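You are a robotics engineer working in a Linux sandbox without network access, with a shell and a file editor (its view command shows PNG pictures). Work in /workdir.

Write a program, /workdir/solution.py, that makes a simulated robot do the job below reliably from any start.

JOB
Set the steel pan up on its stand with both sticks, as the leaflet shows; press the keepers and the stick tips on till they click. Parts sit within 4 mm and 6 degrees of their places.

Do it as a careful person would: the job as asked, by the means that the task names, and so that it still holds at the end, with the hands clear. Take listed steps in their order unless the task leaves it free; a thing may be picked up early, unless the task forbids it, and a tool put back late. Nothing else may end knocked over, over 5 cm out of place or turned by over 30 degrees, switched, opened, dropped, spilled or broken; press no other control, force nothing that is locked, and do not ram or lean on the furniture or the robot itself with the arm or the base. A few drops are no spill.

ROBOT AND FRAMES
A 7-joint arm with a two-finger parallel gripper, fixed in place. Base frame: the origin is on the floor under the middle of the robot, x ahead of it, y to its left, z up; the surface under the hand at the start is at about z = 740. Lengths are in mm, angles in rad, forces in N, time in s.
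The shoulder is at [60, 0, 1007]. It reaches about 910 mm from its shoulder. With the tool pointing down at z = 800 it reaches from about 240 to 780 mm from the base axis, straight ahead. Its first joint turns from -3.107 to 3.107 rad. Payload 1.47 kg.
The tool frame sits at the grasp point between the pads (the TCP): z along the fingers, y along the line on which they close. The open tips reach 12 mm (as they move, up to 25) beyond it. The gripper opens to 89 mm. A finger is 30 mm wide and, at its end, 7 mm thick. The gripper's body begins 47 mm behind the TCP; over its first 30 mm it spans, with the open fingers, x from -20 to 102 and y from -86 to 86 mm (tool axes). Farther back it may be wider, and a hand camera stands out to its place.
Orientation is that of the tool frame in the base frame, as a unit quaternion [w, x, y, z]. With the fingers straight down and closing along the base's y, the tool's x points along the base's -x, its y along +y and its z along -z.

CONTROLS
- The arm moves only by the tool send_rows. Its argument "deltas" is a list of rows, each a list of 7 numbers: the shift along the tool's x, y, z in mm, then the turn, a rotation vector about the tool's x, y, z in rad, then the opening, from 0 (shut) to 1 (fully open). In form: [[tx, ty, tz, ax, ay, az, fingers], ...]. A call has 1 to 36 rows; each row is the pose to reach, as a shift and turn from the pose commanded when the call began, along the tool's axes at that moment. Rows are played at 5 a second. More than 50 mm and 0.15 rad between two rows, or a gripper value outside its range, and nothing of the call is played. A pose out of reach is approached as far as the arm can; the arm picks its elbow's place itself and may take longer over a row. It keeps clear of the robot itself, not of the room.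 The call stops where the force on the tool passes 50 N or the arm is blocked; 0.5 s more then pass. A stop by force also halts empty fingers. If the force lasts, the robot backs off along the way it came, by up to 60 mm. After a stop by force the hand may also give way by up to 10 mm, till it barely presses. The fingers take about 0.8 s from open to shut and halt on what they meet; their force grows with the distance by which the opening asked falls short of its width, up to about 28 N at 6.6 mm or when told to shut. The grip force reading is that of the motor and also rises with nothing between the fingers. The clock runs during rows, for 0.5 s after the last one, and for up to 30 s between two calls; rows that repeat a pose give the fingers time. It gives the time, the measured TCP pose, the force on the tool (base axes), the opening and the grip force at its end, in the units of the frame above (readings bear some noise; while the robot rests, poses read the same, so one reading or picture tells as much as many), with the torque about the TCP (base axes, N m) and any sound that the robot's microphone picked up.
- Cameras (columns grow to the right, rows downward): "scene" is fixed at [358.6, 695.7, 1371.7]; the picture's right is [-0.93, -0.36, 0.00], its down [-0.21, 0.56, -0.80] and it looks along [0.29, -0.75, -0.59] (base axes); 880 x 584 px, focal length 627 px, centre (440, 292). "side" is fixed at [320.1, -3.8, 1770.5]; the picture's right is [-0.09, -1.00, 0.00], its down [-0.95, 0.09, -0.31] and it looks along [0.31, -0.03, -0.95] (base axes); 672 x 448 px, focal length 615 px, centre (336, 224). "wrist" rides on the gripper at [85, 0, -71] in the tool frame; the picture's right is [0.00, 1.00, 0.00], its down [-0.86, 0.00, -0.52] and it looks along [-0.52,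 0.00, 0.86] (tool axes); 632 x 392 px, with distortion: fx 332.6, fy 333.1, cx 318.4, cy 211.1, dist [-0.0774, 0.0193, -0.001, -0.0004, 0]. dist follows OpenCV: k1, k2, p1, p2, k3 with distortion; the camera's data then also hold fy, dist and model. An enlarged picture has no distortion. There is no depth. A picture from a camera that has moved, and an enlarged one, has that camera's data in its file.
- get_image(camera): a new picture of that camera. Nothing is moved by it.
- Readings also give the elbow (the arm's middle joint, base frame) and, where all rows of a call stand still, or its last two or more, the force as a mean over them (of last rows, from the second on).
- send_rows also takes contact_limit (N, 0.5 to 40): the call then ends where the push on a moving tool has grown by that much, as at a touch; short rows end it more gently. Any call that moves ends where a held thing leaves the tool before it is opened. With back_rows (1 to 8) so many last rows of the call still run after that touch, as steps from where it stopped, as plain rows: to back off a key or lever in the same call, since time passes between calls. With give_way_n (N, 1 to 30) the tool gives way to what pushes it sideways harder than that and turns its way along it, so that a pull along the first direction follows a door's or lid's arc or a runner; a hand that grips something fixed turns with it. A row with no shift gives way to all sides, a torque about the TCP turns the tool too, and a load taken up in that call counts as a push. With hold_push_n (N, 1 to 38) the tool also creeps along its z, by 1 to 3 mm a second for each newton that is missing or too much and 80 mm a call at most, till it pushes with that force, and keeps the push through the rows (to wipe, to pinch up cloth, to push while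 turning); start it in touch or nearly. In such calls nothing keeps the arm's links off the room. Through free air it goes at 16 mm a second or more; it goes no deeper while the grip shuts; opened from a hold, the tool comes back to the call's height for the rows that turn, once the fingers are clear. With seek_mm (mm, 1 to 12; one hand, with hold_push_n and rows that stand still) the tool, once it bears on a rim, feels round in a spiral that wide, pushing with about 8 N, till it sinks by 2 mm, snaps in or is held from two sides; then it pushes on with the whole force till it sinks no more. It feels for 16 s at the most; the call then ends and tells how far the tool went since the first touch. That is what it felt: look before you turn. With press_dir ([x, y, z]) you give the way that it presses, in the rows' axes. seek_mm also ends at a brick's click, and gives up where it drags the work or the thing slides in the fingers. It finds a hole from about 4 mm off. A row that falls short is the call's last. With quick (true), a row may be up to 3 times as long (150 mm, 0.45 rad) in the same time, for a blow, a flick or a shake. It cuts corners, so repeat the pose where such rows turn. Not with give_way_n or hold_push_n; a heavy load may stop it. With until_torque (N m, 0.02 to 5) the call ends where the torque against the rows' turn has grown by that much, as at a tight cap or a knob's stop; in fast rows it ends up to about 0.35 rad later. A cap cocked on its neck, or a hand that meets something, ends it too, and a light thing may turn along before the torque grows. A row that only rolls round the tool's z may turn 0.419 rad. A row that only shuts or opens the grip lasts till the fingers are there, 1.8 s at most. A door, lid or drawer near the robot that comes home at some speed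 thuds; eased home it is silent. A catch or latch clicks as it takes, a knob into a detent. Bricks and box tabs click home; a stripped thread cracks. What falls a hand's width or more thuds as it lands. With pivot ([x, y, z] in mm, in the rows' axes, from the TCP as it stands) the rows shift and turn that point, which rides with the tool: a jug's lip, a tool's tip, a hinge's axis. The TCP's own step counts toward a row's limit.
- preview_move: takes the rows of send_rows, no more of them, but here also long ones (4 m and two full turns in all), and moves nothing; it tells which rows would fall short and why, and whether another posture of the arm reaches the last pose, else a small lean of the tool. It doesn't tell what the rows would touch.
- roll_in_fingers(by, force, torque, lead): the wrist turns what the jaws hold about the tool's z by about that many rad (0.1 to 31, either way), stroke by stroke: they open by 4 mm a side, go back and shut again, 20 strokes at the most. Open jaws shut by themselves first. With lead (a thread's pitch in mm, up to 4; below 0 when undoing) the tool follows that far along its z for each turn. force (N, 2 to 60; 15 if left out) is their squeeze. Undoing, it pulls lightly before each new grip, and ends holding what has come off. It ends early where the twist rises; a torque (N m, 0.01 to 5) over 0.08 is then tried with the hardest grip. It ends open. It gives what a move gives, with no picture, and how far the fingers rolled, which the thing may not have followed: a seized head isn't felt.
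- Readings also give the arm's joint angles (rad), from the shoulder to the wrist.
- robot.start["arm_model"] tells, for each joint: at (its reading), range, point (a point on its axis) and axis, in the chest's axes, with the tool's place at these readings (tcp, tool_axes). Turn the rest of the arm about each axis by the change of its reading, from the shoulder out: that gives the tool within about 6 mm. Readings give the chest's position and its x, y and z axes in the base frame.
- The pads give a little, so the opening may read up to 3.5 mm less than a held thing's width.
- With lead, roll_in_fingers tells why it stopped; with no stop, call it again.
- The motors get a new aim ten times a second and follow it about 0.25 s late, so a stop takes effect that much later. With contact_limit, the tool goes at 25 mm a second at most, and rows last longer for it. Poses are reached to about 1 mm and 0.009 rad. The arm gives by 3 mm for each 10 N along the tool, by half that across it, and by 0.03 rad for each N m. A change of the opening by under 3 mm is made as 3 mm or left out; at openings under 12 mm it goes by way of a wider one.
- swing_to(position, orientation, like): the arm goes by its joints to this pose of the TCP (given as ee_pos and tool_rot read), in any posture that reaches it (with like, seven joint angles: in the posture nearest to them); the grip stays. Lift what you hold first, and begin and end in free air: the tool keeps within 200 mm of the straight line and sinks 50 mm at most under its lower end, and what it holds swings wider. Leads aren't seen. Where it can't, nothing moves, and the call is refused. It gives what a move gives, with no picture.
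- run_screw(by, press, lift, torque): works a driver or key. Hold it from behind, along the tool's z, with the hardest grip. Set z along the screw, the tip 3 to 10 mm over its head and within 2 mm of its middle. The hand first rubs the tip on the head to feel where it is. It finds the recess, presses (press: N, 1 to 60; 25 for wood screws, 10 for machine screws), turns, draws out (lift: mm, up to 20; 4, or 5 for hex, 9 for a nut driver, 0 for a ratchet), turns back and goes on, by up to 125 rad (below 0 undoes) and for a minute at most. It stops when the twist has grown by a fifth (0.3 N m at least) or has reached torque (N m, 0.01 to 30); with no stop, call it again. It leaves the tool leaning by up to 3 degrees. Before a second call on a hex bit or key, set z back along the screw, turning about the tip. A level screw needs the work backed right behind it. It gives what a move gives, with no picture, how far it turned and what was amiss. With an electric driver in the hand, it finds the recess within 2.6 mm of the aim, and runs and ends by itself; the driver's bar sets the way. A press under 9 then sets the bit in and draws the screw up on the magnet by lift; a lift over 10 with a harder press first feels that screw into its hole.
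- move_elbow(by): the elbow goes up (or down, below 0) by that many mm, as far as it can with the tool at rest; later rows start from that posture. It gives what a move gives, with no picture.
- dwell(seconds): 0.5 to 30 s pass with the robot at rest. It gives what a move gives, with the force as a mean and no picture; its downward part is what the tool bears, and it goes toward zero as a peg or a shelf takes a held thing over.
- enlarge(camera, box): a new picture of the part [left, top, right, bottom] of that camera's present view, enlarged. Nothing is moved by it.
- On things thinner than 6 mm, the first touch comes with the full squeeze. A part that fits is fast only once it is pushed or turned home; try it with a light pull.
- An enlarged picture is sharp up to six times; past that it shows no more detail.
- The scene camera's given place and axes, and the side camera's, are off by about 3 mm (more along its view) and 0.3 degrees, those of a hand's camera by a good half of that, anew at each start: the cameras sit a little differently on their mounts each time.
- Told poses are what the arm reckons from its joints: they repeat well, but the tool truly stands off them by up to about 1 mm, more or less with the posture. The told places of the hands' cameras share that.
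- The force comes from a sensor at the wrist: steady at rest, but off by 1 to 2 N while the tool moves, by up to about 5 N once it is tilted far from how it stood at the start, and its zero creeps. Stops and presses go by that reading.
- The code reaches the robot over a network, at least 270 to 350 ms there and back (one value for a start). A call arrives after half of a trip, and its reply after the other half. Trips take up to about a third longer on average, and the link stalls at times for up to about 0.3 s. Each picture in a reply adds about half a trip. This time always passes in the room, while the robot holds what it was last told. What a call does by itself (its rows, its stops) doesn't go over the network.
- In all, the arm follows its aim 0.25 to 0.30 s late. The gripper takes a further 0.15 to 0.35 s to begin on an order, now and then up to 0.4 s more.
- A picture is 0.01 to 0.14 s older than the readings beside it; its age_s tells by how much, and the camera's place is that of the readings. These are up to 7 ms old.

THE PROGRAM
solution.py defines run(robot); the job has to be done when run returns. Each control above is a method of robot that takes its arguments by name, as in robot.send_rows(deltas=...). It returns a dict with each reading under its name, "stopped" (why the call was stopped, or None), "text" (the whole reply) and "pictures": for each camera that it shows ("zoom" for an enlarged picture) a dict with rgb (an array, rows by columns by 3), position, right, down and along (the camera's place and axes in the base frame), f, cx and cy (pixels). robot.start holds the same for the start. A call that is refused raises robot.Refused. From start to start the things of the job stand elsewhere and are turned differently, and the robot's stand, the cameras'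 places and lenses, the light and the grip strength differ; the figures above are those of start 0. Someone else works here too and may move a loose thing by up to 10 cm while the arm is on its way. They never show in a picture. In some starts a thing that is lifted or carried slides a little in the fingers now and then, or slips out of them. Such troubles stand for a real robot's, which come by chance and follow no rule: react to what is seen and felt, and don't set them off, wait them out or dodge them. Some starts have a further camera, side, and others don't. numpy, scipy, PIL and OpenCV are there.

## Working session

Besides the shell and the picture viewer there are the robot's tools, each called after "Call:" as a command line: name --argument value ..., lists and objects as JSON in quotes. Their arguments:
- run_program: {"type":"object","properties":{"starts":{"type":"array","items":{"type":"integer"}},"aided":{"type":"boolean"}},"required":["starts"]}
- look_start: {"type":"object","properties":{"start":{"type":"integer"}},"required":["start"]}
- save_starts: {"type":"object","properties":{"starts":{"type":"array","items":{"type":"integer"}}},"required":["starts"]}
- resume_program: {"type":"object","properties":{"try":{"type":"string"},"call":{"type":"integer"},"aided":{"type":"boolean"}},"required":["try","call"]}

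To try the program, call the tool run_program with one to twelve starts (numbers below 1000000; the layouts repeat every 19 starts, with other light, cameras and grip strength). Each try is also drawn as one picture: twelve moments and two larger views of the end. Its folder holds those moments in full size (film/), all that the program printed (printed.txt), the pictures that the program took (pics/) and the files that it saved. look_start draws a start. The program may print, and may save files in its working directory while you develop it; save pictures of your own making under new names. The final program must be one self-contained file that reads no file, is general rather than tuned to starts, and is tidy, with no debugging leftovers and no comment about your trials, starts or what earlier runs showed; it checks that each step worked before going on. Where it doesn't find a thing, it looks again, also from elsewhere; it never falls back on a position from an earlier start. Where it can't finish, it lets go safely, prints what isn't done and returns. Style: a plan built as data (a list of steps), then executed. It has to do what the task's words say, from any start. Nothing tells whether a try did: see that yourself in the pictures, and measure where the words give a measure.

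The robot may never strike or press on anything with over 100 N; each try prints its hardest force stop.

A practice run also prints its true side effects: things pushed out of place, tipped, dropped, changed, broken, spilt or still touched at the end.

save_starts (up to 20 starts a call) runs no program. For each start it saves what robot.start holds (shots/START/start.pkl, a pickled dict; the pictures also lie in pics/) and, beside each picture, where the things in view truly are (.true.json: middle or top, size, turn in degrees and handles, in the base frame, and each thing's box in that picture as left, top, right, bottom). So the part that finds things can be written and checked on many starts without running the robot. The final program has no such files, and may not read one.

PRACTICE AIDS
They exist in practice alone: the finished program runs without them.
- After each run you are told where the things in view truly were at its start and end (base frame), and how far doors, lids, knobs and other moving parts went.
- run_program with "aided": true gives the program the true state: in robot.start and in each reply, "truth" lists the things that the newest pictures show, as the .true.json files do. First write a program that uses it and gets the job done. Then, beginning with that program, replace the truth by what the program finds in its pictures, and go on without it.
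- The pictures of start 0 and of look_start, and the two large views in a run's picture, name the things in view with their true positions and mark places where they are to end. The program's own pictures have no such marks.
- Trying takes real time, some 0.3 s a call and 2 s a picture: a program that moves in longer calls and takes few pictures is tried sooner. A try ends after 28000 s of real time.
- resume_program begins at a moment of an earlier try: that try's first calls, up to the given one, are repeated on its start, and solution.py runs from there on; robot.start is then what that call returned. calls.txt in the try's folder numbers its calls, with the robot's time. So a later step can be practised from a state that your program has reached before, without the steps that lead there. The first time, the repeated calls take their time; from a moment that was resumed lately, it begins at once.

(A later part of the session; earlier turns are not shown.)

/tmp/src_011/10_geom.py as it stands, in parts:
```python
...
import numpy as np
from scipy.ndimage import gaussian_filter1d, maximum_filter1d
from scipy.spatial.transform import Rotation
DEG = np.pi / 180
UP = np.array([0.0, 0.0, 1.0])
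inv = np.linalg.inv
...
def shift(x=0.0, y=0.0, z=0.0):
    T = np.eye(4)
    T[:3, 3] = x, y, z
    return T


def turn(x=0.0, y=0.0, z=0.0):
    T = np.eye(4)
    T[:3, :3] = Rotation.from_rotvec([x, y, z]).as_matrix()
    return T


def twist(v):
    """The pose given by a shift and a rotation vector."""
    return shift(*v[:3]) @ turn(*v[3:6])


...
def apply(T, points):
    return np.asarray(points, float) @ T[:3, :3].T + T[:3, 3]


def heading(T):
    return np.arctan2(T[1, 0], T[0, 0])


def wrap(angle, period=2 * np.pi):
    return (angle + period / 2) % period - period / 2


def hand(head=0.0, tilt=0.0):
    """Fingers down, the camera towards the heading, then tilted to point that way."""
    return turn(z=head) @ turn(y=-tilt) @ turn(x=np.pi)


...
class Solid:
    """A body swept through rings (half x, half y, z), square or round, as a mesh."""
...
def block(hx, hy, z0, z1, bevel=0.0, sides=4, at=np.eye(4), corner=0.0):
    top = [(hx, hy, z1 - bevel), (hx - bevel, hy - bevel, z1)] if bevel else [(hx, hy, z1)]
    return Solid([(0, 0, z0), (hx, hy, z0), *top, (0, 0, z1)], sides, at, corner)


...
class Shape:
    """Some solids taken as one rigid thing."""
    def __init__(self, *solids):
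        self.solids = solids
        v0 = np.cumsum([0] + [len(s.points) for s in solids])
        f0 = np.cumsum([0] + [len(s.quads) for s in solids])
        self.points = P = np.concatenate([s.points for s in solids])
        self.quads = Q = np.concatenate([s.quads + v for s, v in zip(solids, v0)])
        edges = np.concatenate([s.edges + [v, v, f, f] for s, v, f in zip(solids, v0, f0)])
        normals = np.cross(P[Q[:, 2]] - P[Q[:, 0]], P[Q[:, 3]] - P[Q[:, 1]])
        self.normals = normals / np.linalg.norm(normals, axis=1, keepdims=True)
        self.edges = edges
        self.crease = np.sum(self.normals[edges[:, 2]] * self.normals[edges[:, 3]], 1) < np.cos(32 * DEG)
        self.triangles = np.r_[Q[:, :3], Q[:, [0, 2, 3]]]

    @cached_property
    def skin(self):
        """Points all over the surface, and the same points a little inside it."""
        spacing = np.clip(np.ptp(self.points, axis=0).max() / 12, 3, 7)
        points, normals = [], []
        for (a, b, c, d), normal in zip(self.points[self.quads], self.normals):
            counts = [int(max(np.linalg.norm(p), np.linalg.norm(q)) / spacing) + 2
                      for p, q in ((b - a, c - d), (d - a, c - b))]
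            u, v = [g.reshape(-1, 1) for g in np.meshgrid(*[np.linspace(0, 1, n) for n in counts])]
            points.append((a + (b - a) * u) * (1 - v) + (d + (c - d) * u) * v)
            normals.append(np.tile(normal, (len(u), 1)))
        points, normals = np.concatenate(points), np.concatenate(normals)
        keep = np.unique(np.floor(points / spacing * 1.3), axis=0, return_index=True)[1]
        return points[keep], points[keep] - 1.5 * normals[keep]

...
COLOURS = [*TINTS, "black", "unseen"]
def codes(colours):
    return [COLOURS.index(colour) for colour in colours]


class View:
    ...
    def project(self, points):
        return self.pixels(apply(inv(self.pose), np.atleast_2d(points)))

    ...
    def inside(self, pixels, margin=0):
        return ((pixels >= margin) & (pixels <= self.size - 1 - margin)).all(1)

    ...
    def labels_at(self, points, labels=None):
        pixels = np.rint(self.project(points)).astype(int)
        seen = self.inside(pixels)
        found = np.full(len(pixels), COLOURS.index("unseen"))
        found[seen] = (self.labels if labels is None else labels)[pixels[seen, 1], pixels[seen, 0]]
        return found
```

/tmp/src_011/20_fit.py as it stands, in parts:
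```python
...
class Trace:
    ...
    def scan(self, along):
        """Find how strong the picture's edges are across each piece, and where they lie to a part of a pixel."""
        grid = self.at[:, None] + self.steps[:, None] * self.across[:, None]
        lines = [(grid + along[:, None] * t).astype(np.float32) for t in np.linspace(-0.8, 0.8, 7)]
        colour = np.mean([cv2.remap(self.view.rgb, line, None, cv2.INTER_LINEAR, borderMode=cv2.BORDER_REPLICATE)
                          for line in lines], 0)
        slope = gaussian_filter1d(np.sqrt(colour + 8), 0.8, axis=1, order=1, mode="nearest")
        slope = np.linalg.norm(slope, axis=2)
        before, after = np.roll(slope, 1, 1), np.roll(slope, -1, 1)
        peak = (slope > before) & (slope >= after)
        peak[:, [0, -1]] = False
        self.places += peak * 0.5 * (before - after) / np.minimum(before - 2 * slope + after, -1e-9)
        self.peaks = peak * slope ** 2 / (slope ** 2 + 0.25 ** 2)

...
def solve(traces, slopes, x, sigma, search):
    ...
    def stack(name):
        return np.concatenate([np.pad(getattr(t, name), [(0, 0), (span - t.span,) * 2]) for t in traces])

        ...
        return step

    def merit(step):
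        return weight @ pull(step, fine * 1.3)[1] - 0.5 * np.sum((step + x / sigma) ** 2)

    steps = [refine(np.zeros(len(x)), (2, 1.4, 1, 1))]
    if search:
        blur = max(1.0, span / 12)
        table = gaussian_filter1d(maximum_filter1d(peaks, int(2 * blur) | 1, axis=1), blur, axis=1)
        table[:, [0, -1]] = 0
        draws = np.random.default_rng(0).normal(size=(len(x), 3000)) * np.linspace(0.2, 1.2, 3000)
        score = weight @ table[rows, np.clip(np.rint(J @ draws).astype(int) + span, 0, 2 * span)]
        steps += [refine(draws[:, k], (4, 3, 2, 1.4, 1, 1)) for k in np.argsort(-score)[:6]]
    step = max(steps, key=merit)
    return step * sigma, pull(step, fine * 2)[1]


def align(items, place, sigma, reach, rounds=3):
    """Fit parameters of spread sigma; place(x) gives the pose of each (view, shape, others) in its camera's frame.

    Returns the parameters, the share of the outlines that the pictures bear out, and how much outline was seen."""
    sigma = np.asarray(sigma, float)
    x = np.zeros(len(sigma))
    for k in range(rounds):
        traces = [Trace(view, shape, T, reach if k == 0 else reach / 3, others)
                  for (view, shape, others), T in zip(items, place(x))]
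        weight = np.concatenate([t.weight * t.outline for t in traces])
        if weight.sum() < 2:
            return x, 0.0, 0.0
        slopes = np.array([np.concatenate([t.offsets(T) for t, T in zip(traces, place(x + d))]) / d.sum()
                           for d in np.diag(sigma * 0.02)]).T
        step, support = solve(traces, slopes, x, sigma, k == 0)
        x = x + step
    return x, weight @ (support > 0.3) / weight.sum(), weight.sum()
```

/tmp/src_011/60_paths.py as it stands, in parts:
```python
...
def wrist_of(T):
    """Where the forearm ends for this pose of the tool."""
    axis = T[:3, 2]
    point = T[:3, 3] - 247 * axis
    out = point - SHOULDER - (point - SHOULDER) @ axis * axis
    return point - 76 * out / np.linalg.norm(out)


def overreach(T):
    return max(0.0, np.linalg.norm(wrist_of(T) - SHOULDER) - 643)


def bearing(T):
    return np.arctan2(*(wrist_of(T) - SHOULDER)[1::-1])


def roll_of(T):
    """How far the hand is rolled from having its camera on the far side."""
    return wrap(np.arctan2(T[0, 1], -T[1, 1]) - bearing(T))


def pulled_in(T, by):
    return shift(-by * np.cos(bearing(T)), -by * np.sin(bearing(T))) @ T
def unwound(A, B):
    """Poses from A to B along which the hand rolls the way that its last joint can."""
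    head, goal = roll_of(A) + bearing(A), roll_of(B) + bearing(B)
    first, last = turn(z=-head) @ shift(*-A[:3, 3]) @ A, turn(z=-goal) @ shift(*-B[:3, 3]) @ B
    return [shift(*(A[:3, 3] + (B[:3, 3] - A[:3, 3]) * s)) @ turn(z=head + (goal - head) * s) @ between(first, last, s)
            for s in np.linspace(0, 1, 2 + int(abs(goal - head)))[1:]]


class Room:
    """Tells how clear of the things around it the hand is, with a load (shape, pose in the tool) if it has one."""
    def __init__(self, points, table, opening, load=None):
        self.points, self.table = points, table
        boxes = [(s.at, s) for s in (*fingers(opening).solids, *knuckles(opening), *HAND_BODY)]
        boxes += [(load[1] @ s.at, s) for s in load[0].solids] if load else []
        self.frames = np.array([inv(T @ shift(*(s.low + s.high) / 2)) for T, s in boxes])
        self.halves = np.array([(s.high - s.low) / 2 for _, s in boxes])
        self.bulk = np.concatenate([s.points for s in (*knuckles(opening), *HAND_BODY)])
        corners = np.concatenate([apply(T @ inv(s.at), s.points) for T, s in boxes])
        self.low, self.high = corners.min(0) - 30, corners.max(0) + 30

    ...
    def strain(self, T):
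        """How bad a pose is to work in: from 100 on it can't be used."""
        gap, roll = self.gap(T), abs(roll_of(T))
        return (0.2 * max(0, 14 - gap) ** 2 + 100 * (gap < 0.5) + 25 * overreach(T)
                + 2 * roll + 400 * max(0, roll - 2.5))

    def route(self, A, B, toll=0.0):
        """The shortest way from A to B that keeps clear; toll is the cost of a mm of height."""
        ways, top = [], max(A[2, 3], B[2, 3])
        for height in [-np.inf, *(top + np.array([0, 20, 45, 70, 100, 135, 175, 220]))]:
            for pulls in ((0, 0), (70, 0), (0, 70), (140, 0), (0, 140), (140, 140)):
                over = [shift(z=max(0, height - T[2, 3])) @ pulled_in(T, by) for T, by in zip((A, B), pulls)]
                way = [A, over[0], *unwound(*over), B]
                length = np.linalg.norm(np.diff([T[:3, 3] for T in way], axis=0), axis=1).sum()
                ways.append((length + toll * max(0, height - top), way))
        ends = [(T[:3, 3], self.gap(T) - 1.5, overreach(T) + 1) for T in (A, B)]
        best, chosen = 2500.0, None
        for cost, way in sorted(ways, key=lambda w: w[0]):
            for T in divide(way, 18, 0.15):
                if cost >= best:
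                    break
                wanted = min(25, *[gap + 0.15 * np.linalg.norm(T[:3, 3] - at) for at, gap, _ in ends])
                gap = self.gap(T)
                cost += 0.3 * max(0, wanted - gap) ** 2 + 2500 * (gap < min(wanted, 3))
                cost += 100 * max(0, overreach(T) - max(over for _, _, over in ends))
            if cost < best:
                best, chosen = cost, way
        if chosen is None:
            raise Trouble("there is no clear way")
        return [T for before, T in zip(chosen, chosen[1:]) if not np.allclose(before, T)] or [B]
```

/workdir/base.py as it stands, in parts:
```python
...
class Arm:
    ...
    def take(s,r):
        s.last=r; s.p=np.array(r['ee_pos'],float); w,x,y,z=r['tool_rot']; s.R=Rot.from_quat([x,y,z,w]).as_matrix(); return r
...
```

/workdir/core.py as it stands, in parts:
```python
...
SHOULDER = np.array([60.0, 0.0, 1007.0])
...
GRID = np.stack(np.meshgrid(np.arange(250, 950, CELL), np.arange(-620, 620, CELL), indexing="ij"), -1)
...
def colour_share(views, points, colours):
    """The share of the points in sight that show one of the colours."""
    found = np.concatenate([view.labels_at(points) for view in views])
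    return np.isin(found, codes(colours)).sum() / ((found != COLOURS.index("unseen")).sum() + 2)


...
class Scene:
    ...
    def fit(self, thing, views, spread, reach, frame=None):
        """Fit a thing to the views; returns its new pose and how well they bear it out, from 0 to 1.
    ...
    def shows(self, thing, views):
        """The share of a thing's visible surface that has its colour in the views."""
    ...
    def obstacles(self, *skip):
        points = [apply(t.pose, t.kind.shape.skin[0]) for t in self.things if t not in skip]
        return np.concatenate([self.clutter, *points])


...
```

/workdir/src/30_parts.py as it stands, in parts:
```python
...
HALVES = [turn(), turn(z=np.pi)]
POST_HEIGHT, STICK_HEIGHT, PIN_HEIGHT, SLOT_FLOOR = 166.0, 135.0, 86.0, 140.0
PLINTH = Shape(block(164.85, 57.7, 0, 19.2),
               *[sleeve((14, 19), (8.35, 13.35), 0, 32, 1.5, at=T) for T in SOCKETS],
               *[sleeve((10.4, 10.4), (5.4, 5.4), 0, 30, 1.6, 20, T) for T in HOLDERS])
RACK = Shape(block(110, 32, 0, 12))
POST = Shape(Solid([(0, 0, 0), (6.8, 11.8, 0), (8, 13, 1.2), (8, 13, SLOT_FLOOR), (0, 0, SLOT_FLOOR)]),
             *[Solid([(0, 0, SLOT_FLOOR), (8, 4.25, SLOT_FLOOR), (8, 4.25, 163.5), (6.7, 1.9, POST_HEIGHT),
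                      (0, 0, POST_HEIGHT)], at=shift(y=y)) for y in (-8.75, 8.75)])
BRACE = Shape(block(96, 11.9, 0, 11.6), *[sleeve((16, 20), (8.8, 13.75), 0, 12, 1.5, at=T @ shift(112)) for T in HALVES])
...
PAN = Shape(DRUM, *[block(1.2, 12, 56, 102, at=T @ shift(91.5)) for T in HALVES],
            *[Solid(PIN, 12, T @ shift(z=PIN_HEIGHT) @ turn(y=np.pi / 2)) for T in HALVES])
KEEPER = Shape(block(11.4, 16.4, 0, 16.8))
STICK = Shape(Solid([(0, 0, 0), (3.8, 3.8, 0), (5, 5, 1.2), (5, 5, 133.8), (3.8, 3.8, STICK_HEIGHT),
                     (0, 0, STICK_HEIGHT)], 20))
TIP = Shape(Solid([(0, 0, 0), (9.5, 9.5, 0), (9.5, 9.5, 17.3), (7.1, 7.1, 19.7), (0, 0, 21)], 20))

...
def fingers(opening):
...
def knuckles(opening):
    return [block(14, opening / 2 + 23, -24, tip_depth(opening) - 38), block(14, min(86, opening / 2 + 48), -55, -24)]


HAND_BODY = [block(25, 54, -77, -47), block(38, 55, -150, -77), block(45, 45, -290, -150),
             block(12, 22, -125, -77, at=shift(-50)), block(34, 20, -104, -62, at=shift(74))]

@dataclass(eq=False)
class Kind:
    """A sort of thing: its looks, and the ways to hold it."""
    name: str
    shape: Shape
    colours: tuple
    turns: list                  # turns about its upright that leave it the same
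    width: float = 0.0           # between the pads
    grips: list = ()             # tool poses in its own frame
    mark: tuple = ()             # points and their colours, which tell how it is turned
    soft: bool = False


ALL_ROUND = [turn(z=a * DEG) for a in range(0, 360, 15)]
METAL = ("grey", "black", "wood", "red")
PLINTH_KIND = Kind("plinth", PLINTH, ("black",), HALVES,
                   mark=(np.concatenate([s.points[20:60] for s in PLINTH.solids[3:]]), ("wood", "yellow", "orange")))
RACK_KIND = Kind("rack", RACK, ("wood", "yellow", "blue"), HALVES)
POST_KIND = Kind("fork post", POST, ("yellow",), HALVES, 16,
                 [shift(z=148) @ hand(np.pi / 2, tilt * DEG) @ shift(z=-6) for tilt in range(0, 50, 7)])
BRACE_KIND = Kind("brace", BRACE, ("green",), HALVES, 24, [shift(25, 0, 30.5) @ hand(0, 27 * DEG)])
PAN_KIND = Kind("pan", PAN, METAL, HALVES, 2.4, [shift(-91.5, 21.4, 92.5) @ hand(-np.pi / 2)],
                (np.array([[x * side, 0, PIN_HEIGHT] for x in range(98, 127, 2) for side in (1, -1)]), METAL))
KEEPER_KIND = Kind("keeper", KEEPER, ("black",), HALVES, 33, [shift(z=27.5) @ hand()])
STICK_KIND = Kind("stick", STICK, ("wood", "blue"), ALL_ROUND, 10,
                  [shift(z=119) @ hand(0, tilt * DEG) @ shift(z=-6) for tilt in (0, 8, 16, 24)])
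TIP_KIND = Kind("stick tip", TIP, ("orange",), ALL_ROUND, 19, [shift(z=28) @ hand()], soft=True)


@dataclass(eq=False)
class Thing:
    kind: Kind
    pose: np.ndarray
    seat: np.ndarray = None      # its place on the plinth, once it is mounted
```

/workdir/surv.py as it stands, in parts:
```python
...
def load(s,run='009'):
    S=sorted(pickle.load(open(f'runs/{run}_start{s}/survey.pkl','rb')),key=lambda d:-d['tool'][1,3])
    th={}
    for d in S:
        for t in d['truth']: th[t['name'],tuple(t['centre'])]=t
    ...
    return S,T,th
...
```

```bash
cd /workdir && cp -r src src_v1 && python3 - <<'EOF'
def sub(path, old, new, count=1):
    s = open(path).read(); assert old in s, (path, old); open(path, 'w').write(s.replace(old, new, count))
def cut(path, start, new):
    s = open(path).read(); i = s.index(start); open(path, 'w').write(s[:i] + new)

G = 'src/10_geom.py'
sub(G, 'from scipy.ndimage import gaussian_filter1d, maximum_filter1d', 'from scipy import ndimage')
sub(G, '''def heading(T):''', '''def unit(vector):
    return vector / max(np.linalg.norm(vector), 1e-9)


def heading(T):''')
sub(G, '''        self.triangles = np.r_[Q[:, :3], Q[:, [0, 2, 3]]]
''', '''        self.triangles = np.r_[Q[:, :3], Q[:, [0, 2, 3]]]
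        self.middle, self.size = (P.min(0) + P.max(0)) / 2, np.ptp(P, axis=0).max()
''')
sub(G, 'np.clip(np.ptp(self.points, axis=0).max() / 12, 3, 7)', 'np.clip(self.size / 12, 3, 7)')

F = 'src/20_fit.py'
sub(F, 'slope = gaussian_filter1d(', 'slope = ndimage.gaussian_filter1d(')
sub(F, 'gaussian_filter1d(maximum_filter1d(', 'ndimage.gaussian_filter1d(ndimage.maximum_filter1d(')
sub(F, '''    Returns the parameters, the share of the outlines that the pictures bear out, and how much outline was seen."""''',
 '''    Returns the parameters, the share of the outlines that the pictures bear out, and the length of all the edges
    that they bear out less that of the others."""''')
sub(F, '''        weight = np.concatenate([t.weight * t.outline for t in traces])
        if weight.sum() < 2:''', '''        outline = np.concatenate([t.weight * t.outline for t in traces])
        if outline.sum() < 2:''')
sub(F, '''    return x, weight @ (support > 0.3) / weight.sum(), weight.sum()''',
 '''    merit = np.concatenate([t.weight for t in traces]) @ np.where(support > 0.3, 1, -1)
    return x, outline @ (support > 0.3) / max(outline.sum(), 6), merit''')

P = 'src/30_parts.py'
sub(P, 'KEEPER = Shape(block(11.4, 16.4, 0, 16.8))', '''KEEPER = Shape(Solid([(0, 0, 11.5), (8.3, 13.3, 11.5), (8.3, 13.3, 0), (11.4, 16.4, 0), (11.4, 16.4, 16.8), (0, 0, 16.8)]))''')
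sub(P, 'TIP = Shape(Solid([(0, 0, 0), (9.5, 9.5, 0), (9.5, 9.5, 17.3), (7.1, 7.1, 19.7), (0, 0, 21)], 20))',
 '''TIP = Shape(Solid([(0, 0, 16.3), (5.2, 5.2, 16.3), (5.2, 5.2, 0), (9.5, 9.5, 0), (9.5, 9.5, 17.3), (7.1, 7.1, 19.7),
                   (0, 0, 21)], 20))''')
cut(P, '@dataclass(eq=False)\nclass Kind', '''@dataclass(eq=False)
class Grip:
    pose: np.ndarray             # of the tool, in the thing's frame
    width: float                 # between the pads
    cost: float = 0.0


def side_grips(head, width, half, slants):
    """Grips for a thing that is not upright. It has a face half from its axis, towards head, which it may lie on.

    A slant is the fingers' angle from the thing's downward axis, and the height on it that they reach to."""
    grips = []
    for angle, end in slants:
        for camera in HALVES:
            tool = hand(0, angle * DEG) @ camera
            x, _, z = apply(tool, fingers(width).points).T
            reach = z.min() if angle < 90 else z.max() if angle > 90 else 0
            pose = turn(z=head) @ shift(half - 1.2 - x.max() if angle < 180 else 0, 0, end - reach) @ tool
            grips.append(Grip(pose, width, 80 + (abs(end - 75) / 4 if angle == 90 else 0)))
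    return grips


@dataclass(eq=False)
class Kind:
    """A sort of thing: its looks, and the ways to hold it."""
    name: str
    shape: Shape
    colours: tuple
    turns: list                  # turns about its upright that leave it the same
    grips: list = ()
    rests: list = (np.eye(4),)   # the ways it can lie on a level top
    mark: tuple = ()             # points and their colours, which tell how it is turned
    soft: bool = False

    def resting(self, rest):
        """The pose in which it lies that way on the plane z = 0, its middle over the origin."""
        T = rest @ shift(*-self.shape.middle)
        return shift(z=-apply(T, self.shape.points)[:, 2].min()) @ T


ALL_ROUND = [turn(z=a * DEG) for a in range(0, 360, 15)]
UPRIGHT, ON_FACE, ON_EDGE, UPSIDE_DOWN = np.eye(4), turn(y=np.pi / 2), turn(x=np.pi / 2), turn(x=np.pi)
METAL = ("grey", "black", "wood", "red")
LONG_SLANTS = [(35, 118), (45, 118), (55, 118), (90, 80), (90, 45), (90, 115)]
KEEPER_SLANTS = [(35, 1.2), (55, 1.2), (90, 8.4), (125, 15.6), (145, 15.6), (180, 14)]

PLINTH_KIND = Kind("plinth", PLINTH, ("black",), HALVES,
                   mark=(np.concatenate([s.points[20:60] for s in PLINTH.solids[3:]]), ("wood", "yellow", "orange")))
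RACK_KIND = Kind("rack", RACK, ("wood", "yellow", "blue"), HALVES)
POST_KIND = Kind("fork post", POST, ("yellow",), HALVES,
                 [*[Grip(shift(z=148) @ hand(np.pi / 2, a * DEG) @ shift(z=-6), 16, 0.6 * a) for a in range(0, 50, 7)],
                  *side_grips(0, 26, 8, LONG_SLANTS), *side_grips(np.pi / 2, 16, 13, LONG_SLANTS)],
                 [ON_FACE, ON_EDGE])
BRACE_KIND = Kind("brace", BRACE, ("green",), HALVES,
                  [Grip(shift(x, 0, z) @ hand(0, a * DEG), 24, cost) for a, z, x, cost in
                   ((27, 30.5, 25, 0), (27, 30.5, -15, 60), (10, 28.5, 0, 80), (10, 28.5, 45, 90), (10, 28.5, -45, 90))])
PAN_KIND = Kind("pan", PAN, METAL, HALVES,
                [Grip(shift(x, 21.4, 92.5) @ hand(-np.pi / 2), 2.4, cost) for x, cost in ((-91.5, 0), (91.5, 60))],
                mark=(np.array([[x * side, 0, PIN_HEIGHT] for x in range(98, 127, 2) for side in (1, -1)]), METAL))
KEEPER_KIND = Kind("keeper", KEEPER, ("black",), HALVES,
                   [Grip(shift(z=27.5) @ hand(), 33), Grip(shift(z=27.5) @ hand(np.pi / 2), 23, 80),
                    *side_grips(0, 33, 11.4, KEEPER_SLANTS), *side_grips(np.pi / 2, 23, 16.4, KEEPER_SLANTS)],
                   [UPRIGHT, ON_FACE, ON_EDGE, UPSIDE_DOWN])
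STICK_KIND = Kind("stick", STICK, ("wood", "blue"), ALL_ROUND,
                  [*[Grip(shift(z=119) @ hand(0, a * DEG) @ shift(z=-6), 10, 0.5 * a) for a in (0, 8, 16, 24)],
                   *side_grips(0, 10, 5, [(35, 95), (45, 95), (55, 95), (90, 68), (90, 35), (90, 100)])],
                  [ON_FACE], (np.array([[0, 0, z] for z in range(15, 45, 3)]), ("blue",)))
TIP_KIND = Kind("stick tip", TIP, ("orange",), ALL_ROUND,
                [Grip(shift(z=28) @ hand(), 19),
                 *side_grips(0, 19, 9.5, [(35, -8), (55, -11), (90, 9), (125, 24), (145, 22), (180, 18)])],
                [UPRIGHT, ON_FACE, UPSIDE_DOWN], soft=True)


@dataclass(eq=False)
class Thing:
    kind: Kind
    pose: np.ndarray
    seat: np.ndarray = None      # its place on the plinth, once it is mounted

    @property
    def middle(self):
        return apply(self.pose, self.kind.shape.middle)
''')

R = 'src/60_paths.py'
sub(R, '''def overreach(T):''', '''def wrist_joints(T):
    """About how the wrist's joints stand with the elbow up: the forearm's twist, the bend and the hand's roll."""
    axis, wrist = T[:3, 2], wrist_of(T) - SHOULDER
    for _ in range(2):
        length, outward = np.linalg.norm(wrist), unit(wrist * [1, 1, 0])
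        pitch = np.arcsin(wrist[2] / length) - np.arccos(min(1, (length ** 2 + 34700) / (702 * length))) - 0.223
        forearm = np.cos(pitch) * outward + np.sin(pitch) * UP
        out = unit(forearm - forearm @ axis * axis)
        wrist = T[:3, 3] - 247 * axis - 76 * out - SHOULDER
    under = np.sin(pitch) * outward - np.cos(pitch) * UP
    return (np.arccos(np.clip(unit(axis - forearm @ axis * forearm) @ under, -1, 1)),
            np.arccos(np.clip(forearm @ axis, -1, 1)), np.arccos(np.clip(out @ T[:3, 0], -1, 1)))


def cramp(T):
    """How much a pose strains the wrist's joints; from 1 on it is too much."""
    forearm, bend, roll = wrist_joints(T)
    return max(0, (forearm - 1.4) / 0.6, (0.55 - bend) / 0.3, (roll - 2.4) / 0.4) + roll / 50


def overreach(T):''')
sub(R, '''def roll_of(T):
    """How far the hand is rolled from having its camera on the far side."""
    return wrap(np.arctan2(T[0, 1], -T[1, 1]) - bearing(T))


''', '')
sub(R, '''    head, goal = roll_of(A) + bearing(A), roll_of(B) + bearing(B)
''', '''    head, goal = [bearing(T) + wrap(np.arctan2(T[0, 1], -T[1, 1]) - bearing(T)) for T in (A, B)]
''')
sub(R, '''        self.bulk = np.concatenate([s.points for s in (*knuckles(opening), *HAND_BODY)])
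''', '''        self.tips = fingers(opening).points
        self.bulk = np.concatenate([s.points for s in (*knuckles(opening), *HAND_BODY)]
                                   + ([apply(load[1], load[0].points)] if load else []))
''')
sub(R, '''        """How bad a pose is to work in: from 100 on it can't be used."""
        gap, roll = self.gap(T), abs(roll_of(T))
        return (0.2 * max(0, 14 - gap) ** 2 + 100 * (gap < 0.5) + 25 * overreach(T)
                + 2 * roll + 400 * max(0, roll - 2.5))
''', '''        """How bad a pose is to work in; infinite if it can't be used."""
        if T[2, 2] > -0.45 or abs(T[2, 1]) > 0.65 or apply(T, self.tips)[:, 2].min() < self.table - 1.5:
            return np.inf
        over, joints = overreach(T), cramp(T)
        gap = self.gap(T) if over < 6 and joints < 1 else -np.inf
        if gap < -1.5:
            return np.inf
        return 0.2 * max(0, 14 - gap) ** 2 + 100 * (gap < 0.5) + 25 * over + 100 * joints + 100 * abs(T[2, 1])
''')
sub(R, '''                cost += 100 * max(0, overreach(T) - max(over for _, _, over in ends))
''', '''                cost += 100 * max(0, overreach(T) - max(over for _, _, over in ends)) + 300 * max(0, cramp(T) - 1)
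''')
EOF
cat > src/55_strays.py <<'EOF'


# ---------------------------------------------------------------- things that have fallen or been moved

def patches(scene, kind, views):
    """The middles of the patches in space that show a kind's colours and belong to nothing known, biggest first."""
    cells, heights = GRID[::2, ::2], scene.table + np.arange(6, 150, 8)
    points = np.stack(np.broadcast_arrays(cells[..., :1], cells[..., 1:], heights), -1)
    found = np.array([view.labels_at(points.reshape(-1, 3), image)
                      for view, image in zip(views, scene.strange(views))]).reshape(-1, *points.shape[:3])
    hits = np.isin(found, codes(kind.colours)).sum(0)
    misses = (found != COLOURS.index("unseen")).sum(0) - hits
    weight = np.where(hits > 1, hits >= 3 * misses, 0.3 * (hits > misses) * (heights == heights[0]))
    weight *= scene.free[::2, ::2, None] > 0
    groups, count = ndimage.label(weight > 0, np.ones((3, 3, 3)))
    sizes = ndimage.sum(weight, groups, np.arange(1, count + 1))
    usual = len(kind.shape.skin[0]) * np.clip(kind.shape.size / 12, 3, 7) ** 2 / 80
    for group in np.argsort(-np.minimum(sizes, usual ** 2 / sizes))[:3]:
        if sizes[group] > usual / 25:
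            yield np.average(points[groups == group + 1], 0, weight[groups == group + 1])


def outline_fits(scene, kind, centre, views):
    """Some poses near a point, best first, in which a kind of thing stays within its colours in all the views."""
    rng, maps = np.random.default_rng(0), []
    for image in scene.strange(views):
        own, unseen = [ndimage.distance_transform_edt(~np.isin(image, codes(c))) for c in (kind.colours, ["unseen"])]
        maps.append(np.minimum(own, unseen + 4))
    inner = [Shape(solid).skin[1] for solid in kind.shape.solids]
    sample = np.concatenate([rng.choice(points, 20 if number else 50) for number, points in enumerate(inner)])
    sample -= kind.shape.middle
    starts = np.array([shift(*centre) @ turn(z=a * DEG) @ rest for rest in kind.rests for a in range(0, 360, 30)])

    def misfit(poses):
        points = np.einsum("nij,kj->nki", poses[:, :3, :3], sample) + poses[:, None, :3, 3]
        cost = np.maximum(scene.table - points[..., 2], 0).max(1)
        cost += 60 / kind.shape.size * (1 - np.sum(poses[:, 2, :3] * starts[:, 2, :3], 1)) * 20
        for view, distance in zip(views, maps):
            pixels = np.clip(np.rint(view.project(points.reshape(-1, 3))), 0, view.size - 1).astype(int)
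            scale = np.linalg.norm(centre - view.pose[:3, 3]) / view.focal[0]
            off = np.where(view.inside(pixels, 1), distance[pixels[:, 1], pixels[:, 0]], 4) * scale
            cost += np.sqrt(1 + off).reshape(len(poses), -1).mean(1) * 6 / len(views)
        return cost

    poses, costs = starts.copy(), misfit(starts)
    for size in np.geomspace(1, 0.04, 400):
        step = rng.normal(size=6) * (rng.random(6) < 0.5) * ([5 + kind.shape.size / 15] * 3 + [0.25] * 3)
        tried = poses @ twist(step * size)
        new = misfit(tried)
        poses[new < costs], costs = tried[new < costs], np.minimum(new, costs)
    kept = []
    for pose in poses[np.argsort(costs)]:
        if all(np.trace((inv(other) @ pose @ T)[:3, :3]) < 2.3 for other in kept for T in kind.turns):
            kept.append(pose)
    return [pose @ shift(*-kind.shape.middle) for pose in kept[:8]]


def settled(thing, table):
    """A thing's pose with a face exactly level, and exactly on the table, if it is nearly so."""
    pose, middle = thing.pose, thing.middle
    if len(thing.kind.turns) > 2:
        pose = pose @ turn(z=np.arctan2(-pose[2, 1], -pose[2, 0]))
    face = pose[:3, :3] @ unit(np.rint(pose[2, :3]))
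    if np.linalg.norm(np.cross(face, UP)) * thing.kind.shape.size < 4:
        pose = shift(*middle) @ turn(*np.cross(face, UP)) @ shift(*-middle) @ pose
    height = apply(pose, thing.kind.shape.points)[:, 2].min() - table
    return shift(z=-height) @ pose if height < 2.5 else pose


def identify(scene, kind, centre, views):
    """The thing near a point, in whatever way it lies, or None if the views don't bear one out."""
    options = []
    for pose in outline_fits(scene, kind, centre, views):
        thing = Thing(kind, pose)
        for spread in (3, 1.5):
            angle = spread * min(0.06, 2 / kind.shape.size)
            thing.pose, support, merit = scene.fit(thing, views, [spread] * 3 + [angle] * 3, 3 * spread, shift(*thing.middle))
        if kind.mark:
            merit *= 1 + colour_share(views, apply(thing.pose, kind.mark[0]), kind.mark[1])
        if support > 0.6 and scene.shows(thing, views) > 0.5:
            options.append((merit, thing))
    if not options:
        return None
    thing = max(options, key=lambda option: option[0])[1]
    thing.pose = settled(thing, scene.table)
    return thing
EOF
cat > src/65_moves.py <<'EOF'


# ---------------------------------------------------------------- choosing how to take a part

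LIFT, HOVER = 38.0, 10.0


@dataclass(eq=False)
class Move:
    """The next move of a part: to its seat, or else to a rest from which it can be taken better."""
    cost: float
    part: Thing
    grip: Grip
    opening: float               # of the fingers on their way to it
    start_turn: np.ndarray       # the part's own turns that suit the grip at the two ends
    end_turn: np.ndarray
    rest: np.ndarray = None


class Planner:
    """Finds the move that leaves the hand most room; a failed grip is the less likely to be chosen again."""

    def __init__(self, scene):
        self.scene = scene
        self.tried = []

    def strains(self, kind, poses, slack, rise, skip):
        """For a part at each pose and each grip: the least strain over the part's turns, and the turn that gives it."""
        points = self.scene.obstacles(*skip)
        rooms = {width: Room(points, self.scene.table, width + slack) for width in {grip.width for grip in kind.grips}}
        table = np.full((len(poses), len(kind.grips), len(kind.turns)), np.inf)
        for p, g, t in np.ndindex(table.shape):
            tool, room = poses[p] @ kind.turns[t] @ kind.grips[g].pose, rooms[kind.grips[g].width]
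            table[p, g, t] = room.strain(tool)
            if np.isfinite(table[p, g, t]):
                table[p, g, t] += room.strain(shift(z=rise) @ tool) + max(0, 5 - room.gap(tool @ shift(z=-30))) ** 2
        return table.min(2), table.argmin(2)

    def free_spots(self, part):
        """Up to three places on the bare table with room for a part, apart from each other."""
        scene, radius = self.scene, part.kind.shape.size / 2
        cells = GRID[::8, ::8].reshape(-1, 2)
        points = scene.obstacles(part)[::5, :2]
        room = np.minimum([np.linalg.norm(points - cell, axis=1).min() for cell in cells], scene.free[::8, ::8].ravel())
        cost = np.abs(np.linalg.norm(cells, axis=1) - 520) / 4 - np.minimum(room - radius, 90)
        cost += np.linalg.norm(cells - part.middle[:2], axis=1) / 20 + np.where(room < radius + 20, np.inf, 0)
        while np.isfinite(cost.min()):
            spot = cells[cost.argmin()]
            yield shift(*spot, scene.table + 1)
            cost[np.linalg.norm(cells - spot, axis=1) < 130] = np.inf

    def takes(self, part):
        """For each grip: what it costs to take the part by it, the part's turn for that, and the opening."""
        kind, options = part.kind, []
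        for slack, cost in ((18, 0), (9, 30)):
            strains, turns = self.strains(kind, [part.pose], slack, LIFT, [part])
            options.append([(strain + cost + grip.cost + 60 * self.tried.count(grip), kind.turns[turn_index], grip.width + slack)
                            for strain, turn_index, grip in zip(strains[0], turns[0], kind.grips)])
        return [min(both, key=lambda option: option[0]) for both in zip(*options)]

    def next_move(self, part, home, depth, skip):
        """The best move for a part that is to end at home; skip are things that the hand may come close to there."""
        kind, takes = part.kind, self.takes(part)
        here = np.array([take[0] for take in takes])
        (there,), (end_turns,) = self.strains(kind, [home], 8, depth + HOVER, [part, *skip])
        g = np.argmin(here + there)
        if here[g] + there[g] < 450:
            return Move(here[g] + there[g], part, kind.grips[g], takes[g][2], takes[g][1], kind.turns[end_turns[g]])
        rests = [spot @ turn(z=a * DEG) @ kind.resting(rest) for spot, _ in zip(self.free_spots(part), range(3))
                 for rest in kind.rests for a in range(0, 360, 30 if abs(rest[2, 2]) < 0.5 or len(kind.turns) < 3 else 360)]
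        if rests:
            costs, turns = self.strains(kind, rests, 18, LIFT, [part])
            taking = costs + [grip.cost for grip in kind.grips]
            onward = (taking + there).min(1)
            onward = np.minimum(onward, (taking + (costs + onward[:, None]).min(0)).min(1) + 200)
            total = here + costs + onward[:, None] + 200
            r, h = np.unravel_index(total.argmin(), total.shape)
            if total[r, h] < here[g] + there[g]:
                return Move(total[r, h], part, kind.grips[h], takes[h][2], takes[h][1], kind.turns[turns[r, h]], rests[r])
        return Move(here[g] + there[g], part, kind.grips[g], takes[g][2], takes[g][1], kind.turns[end_turns[g]])
EOF
```

```text
(no output)
```

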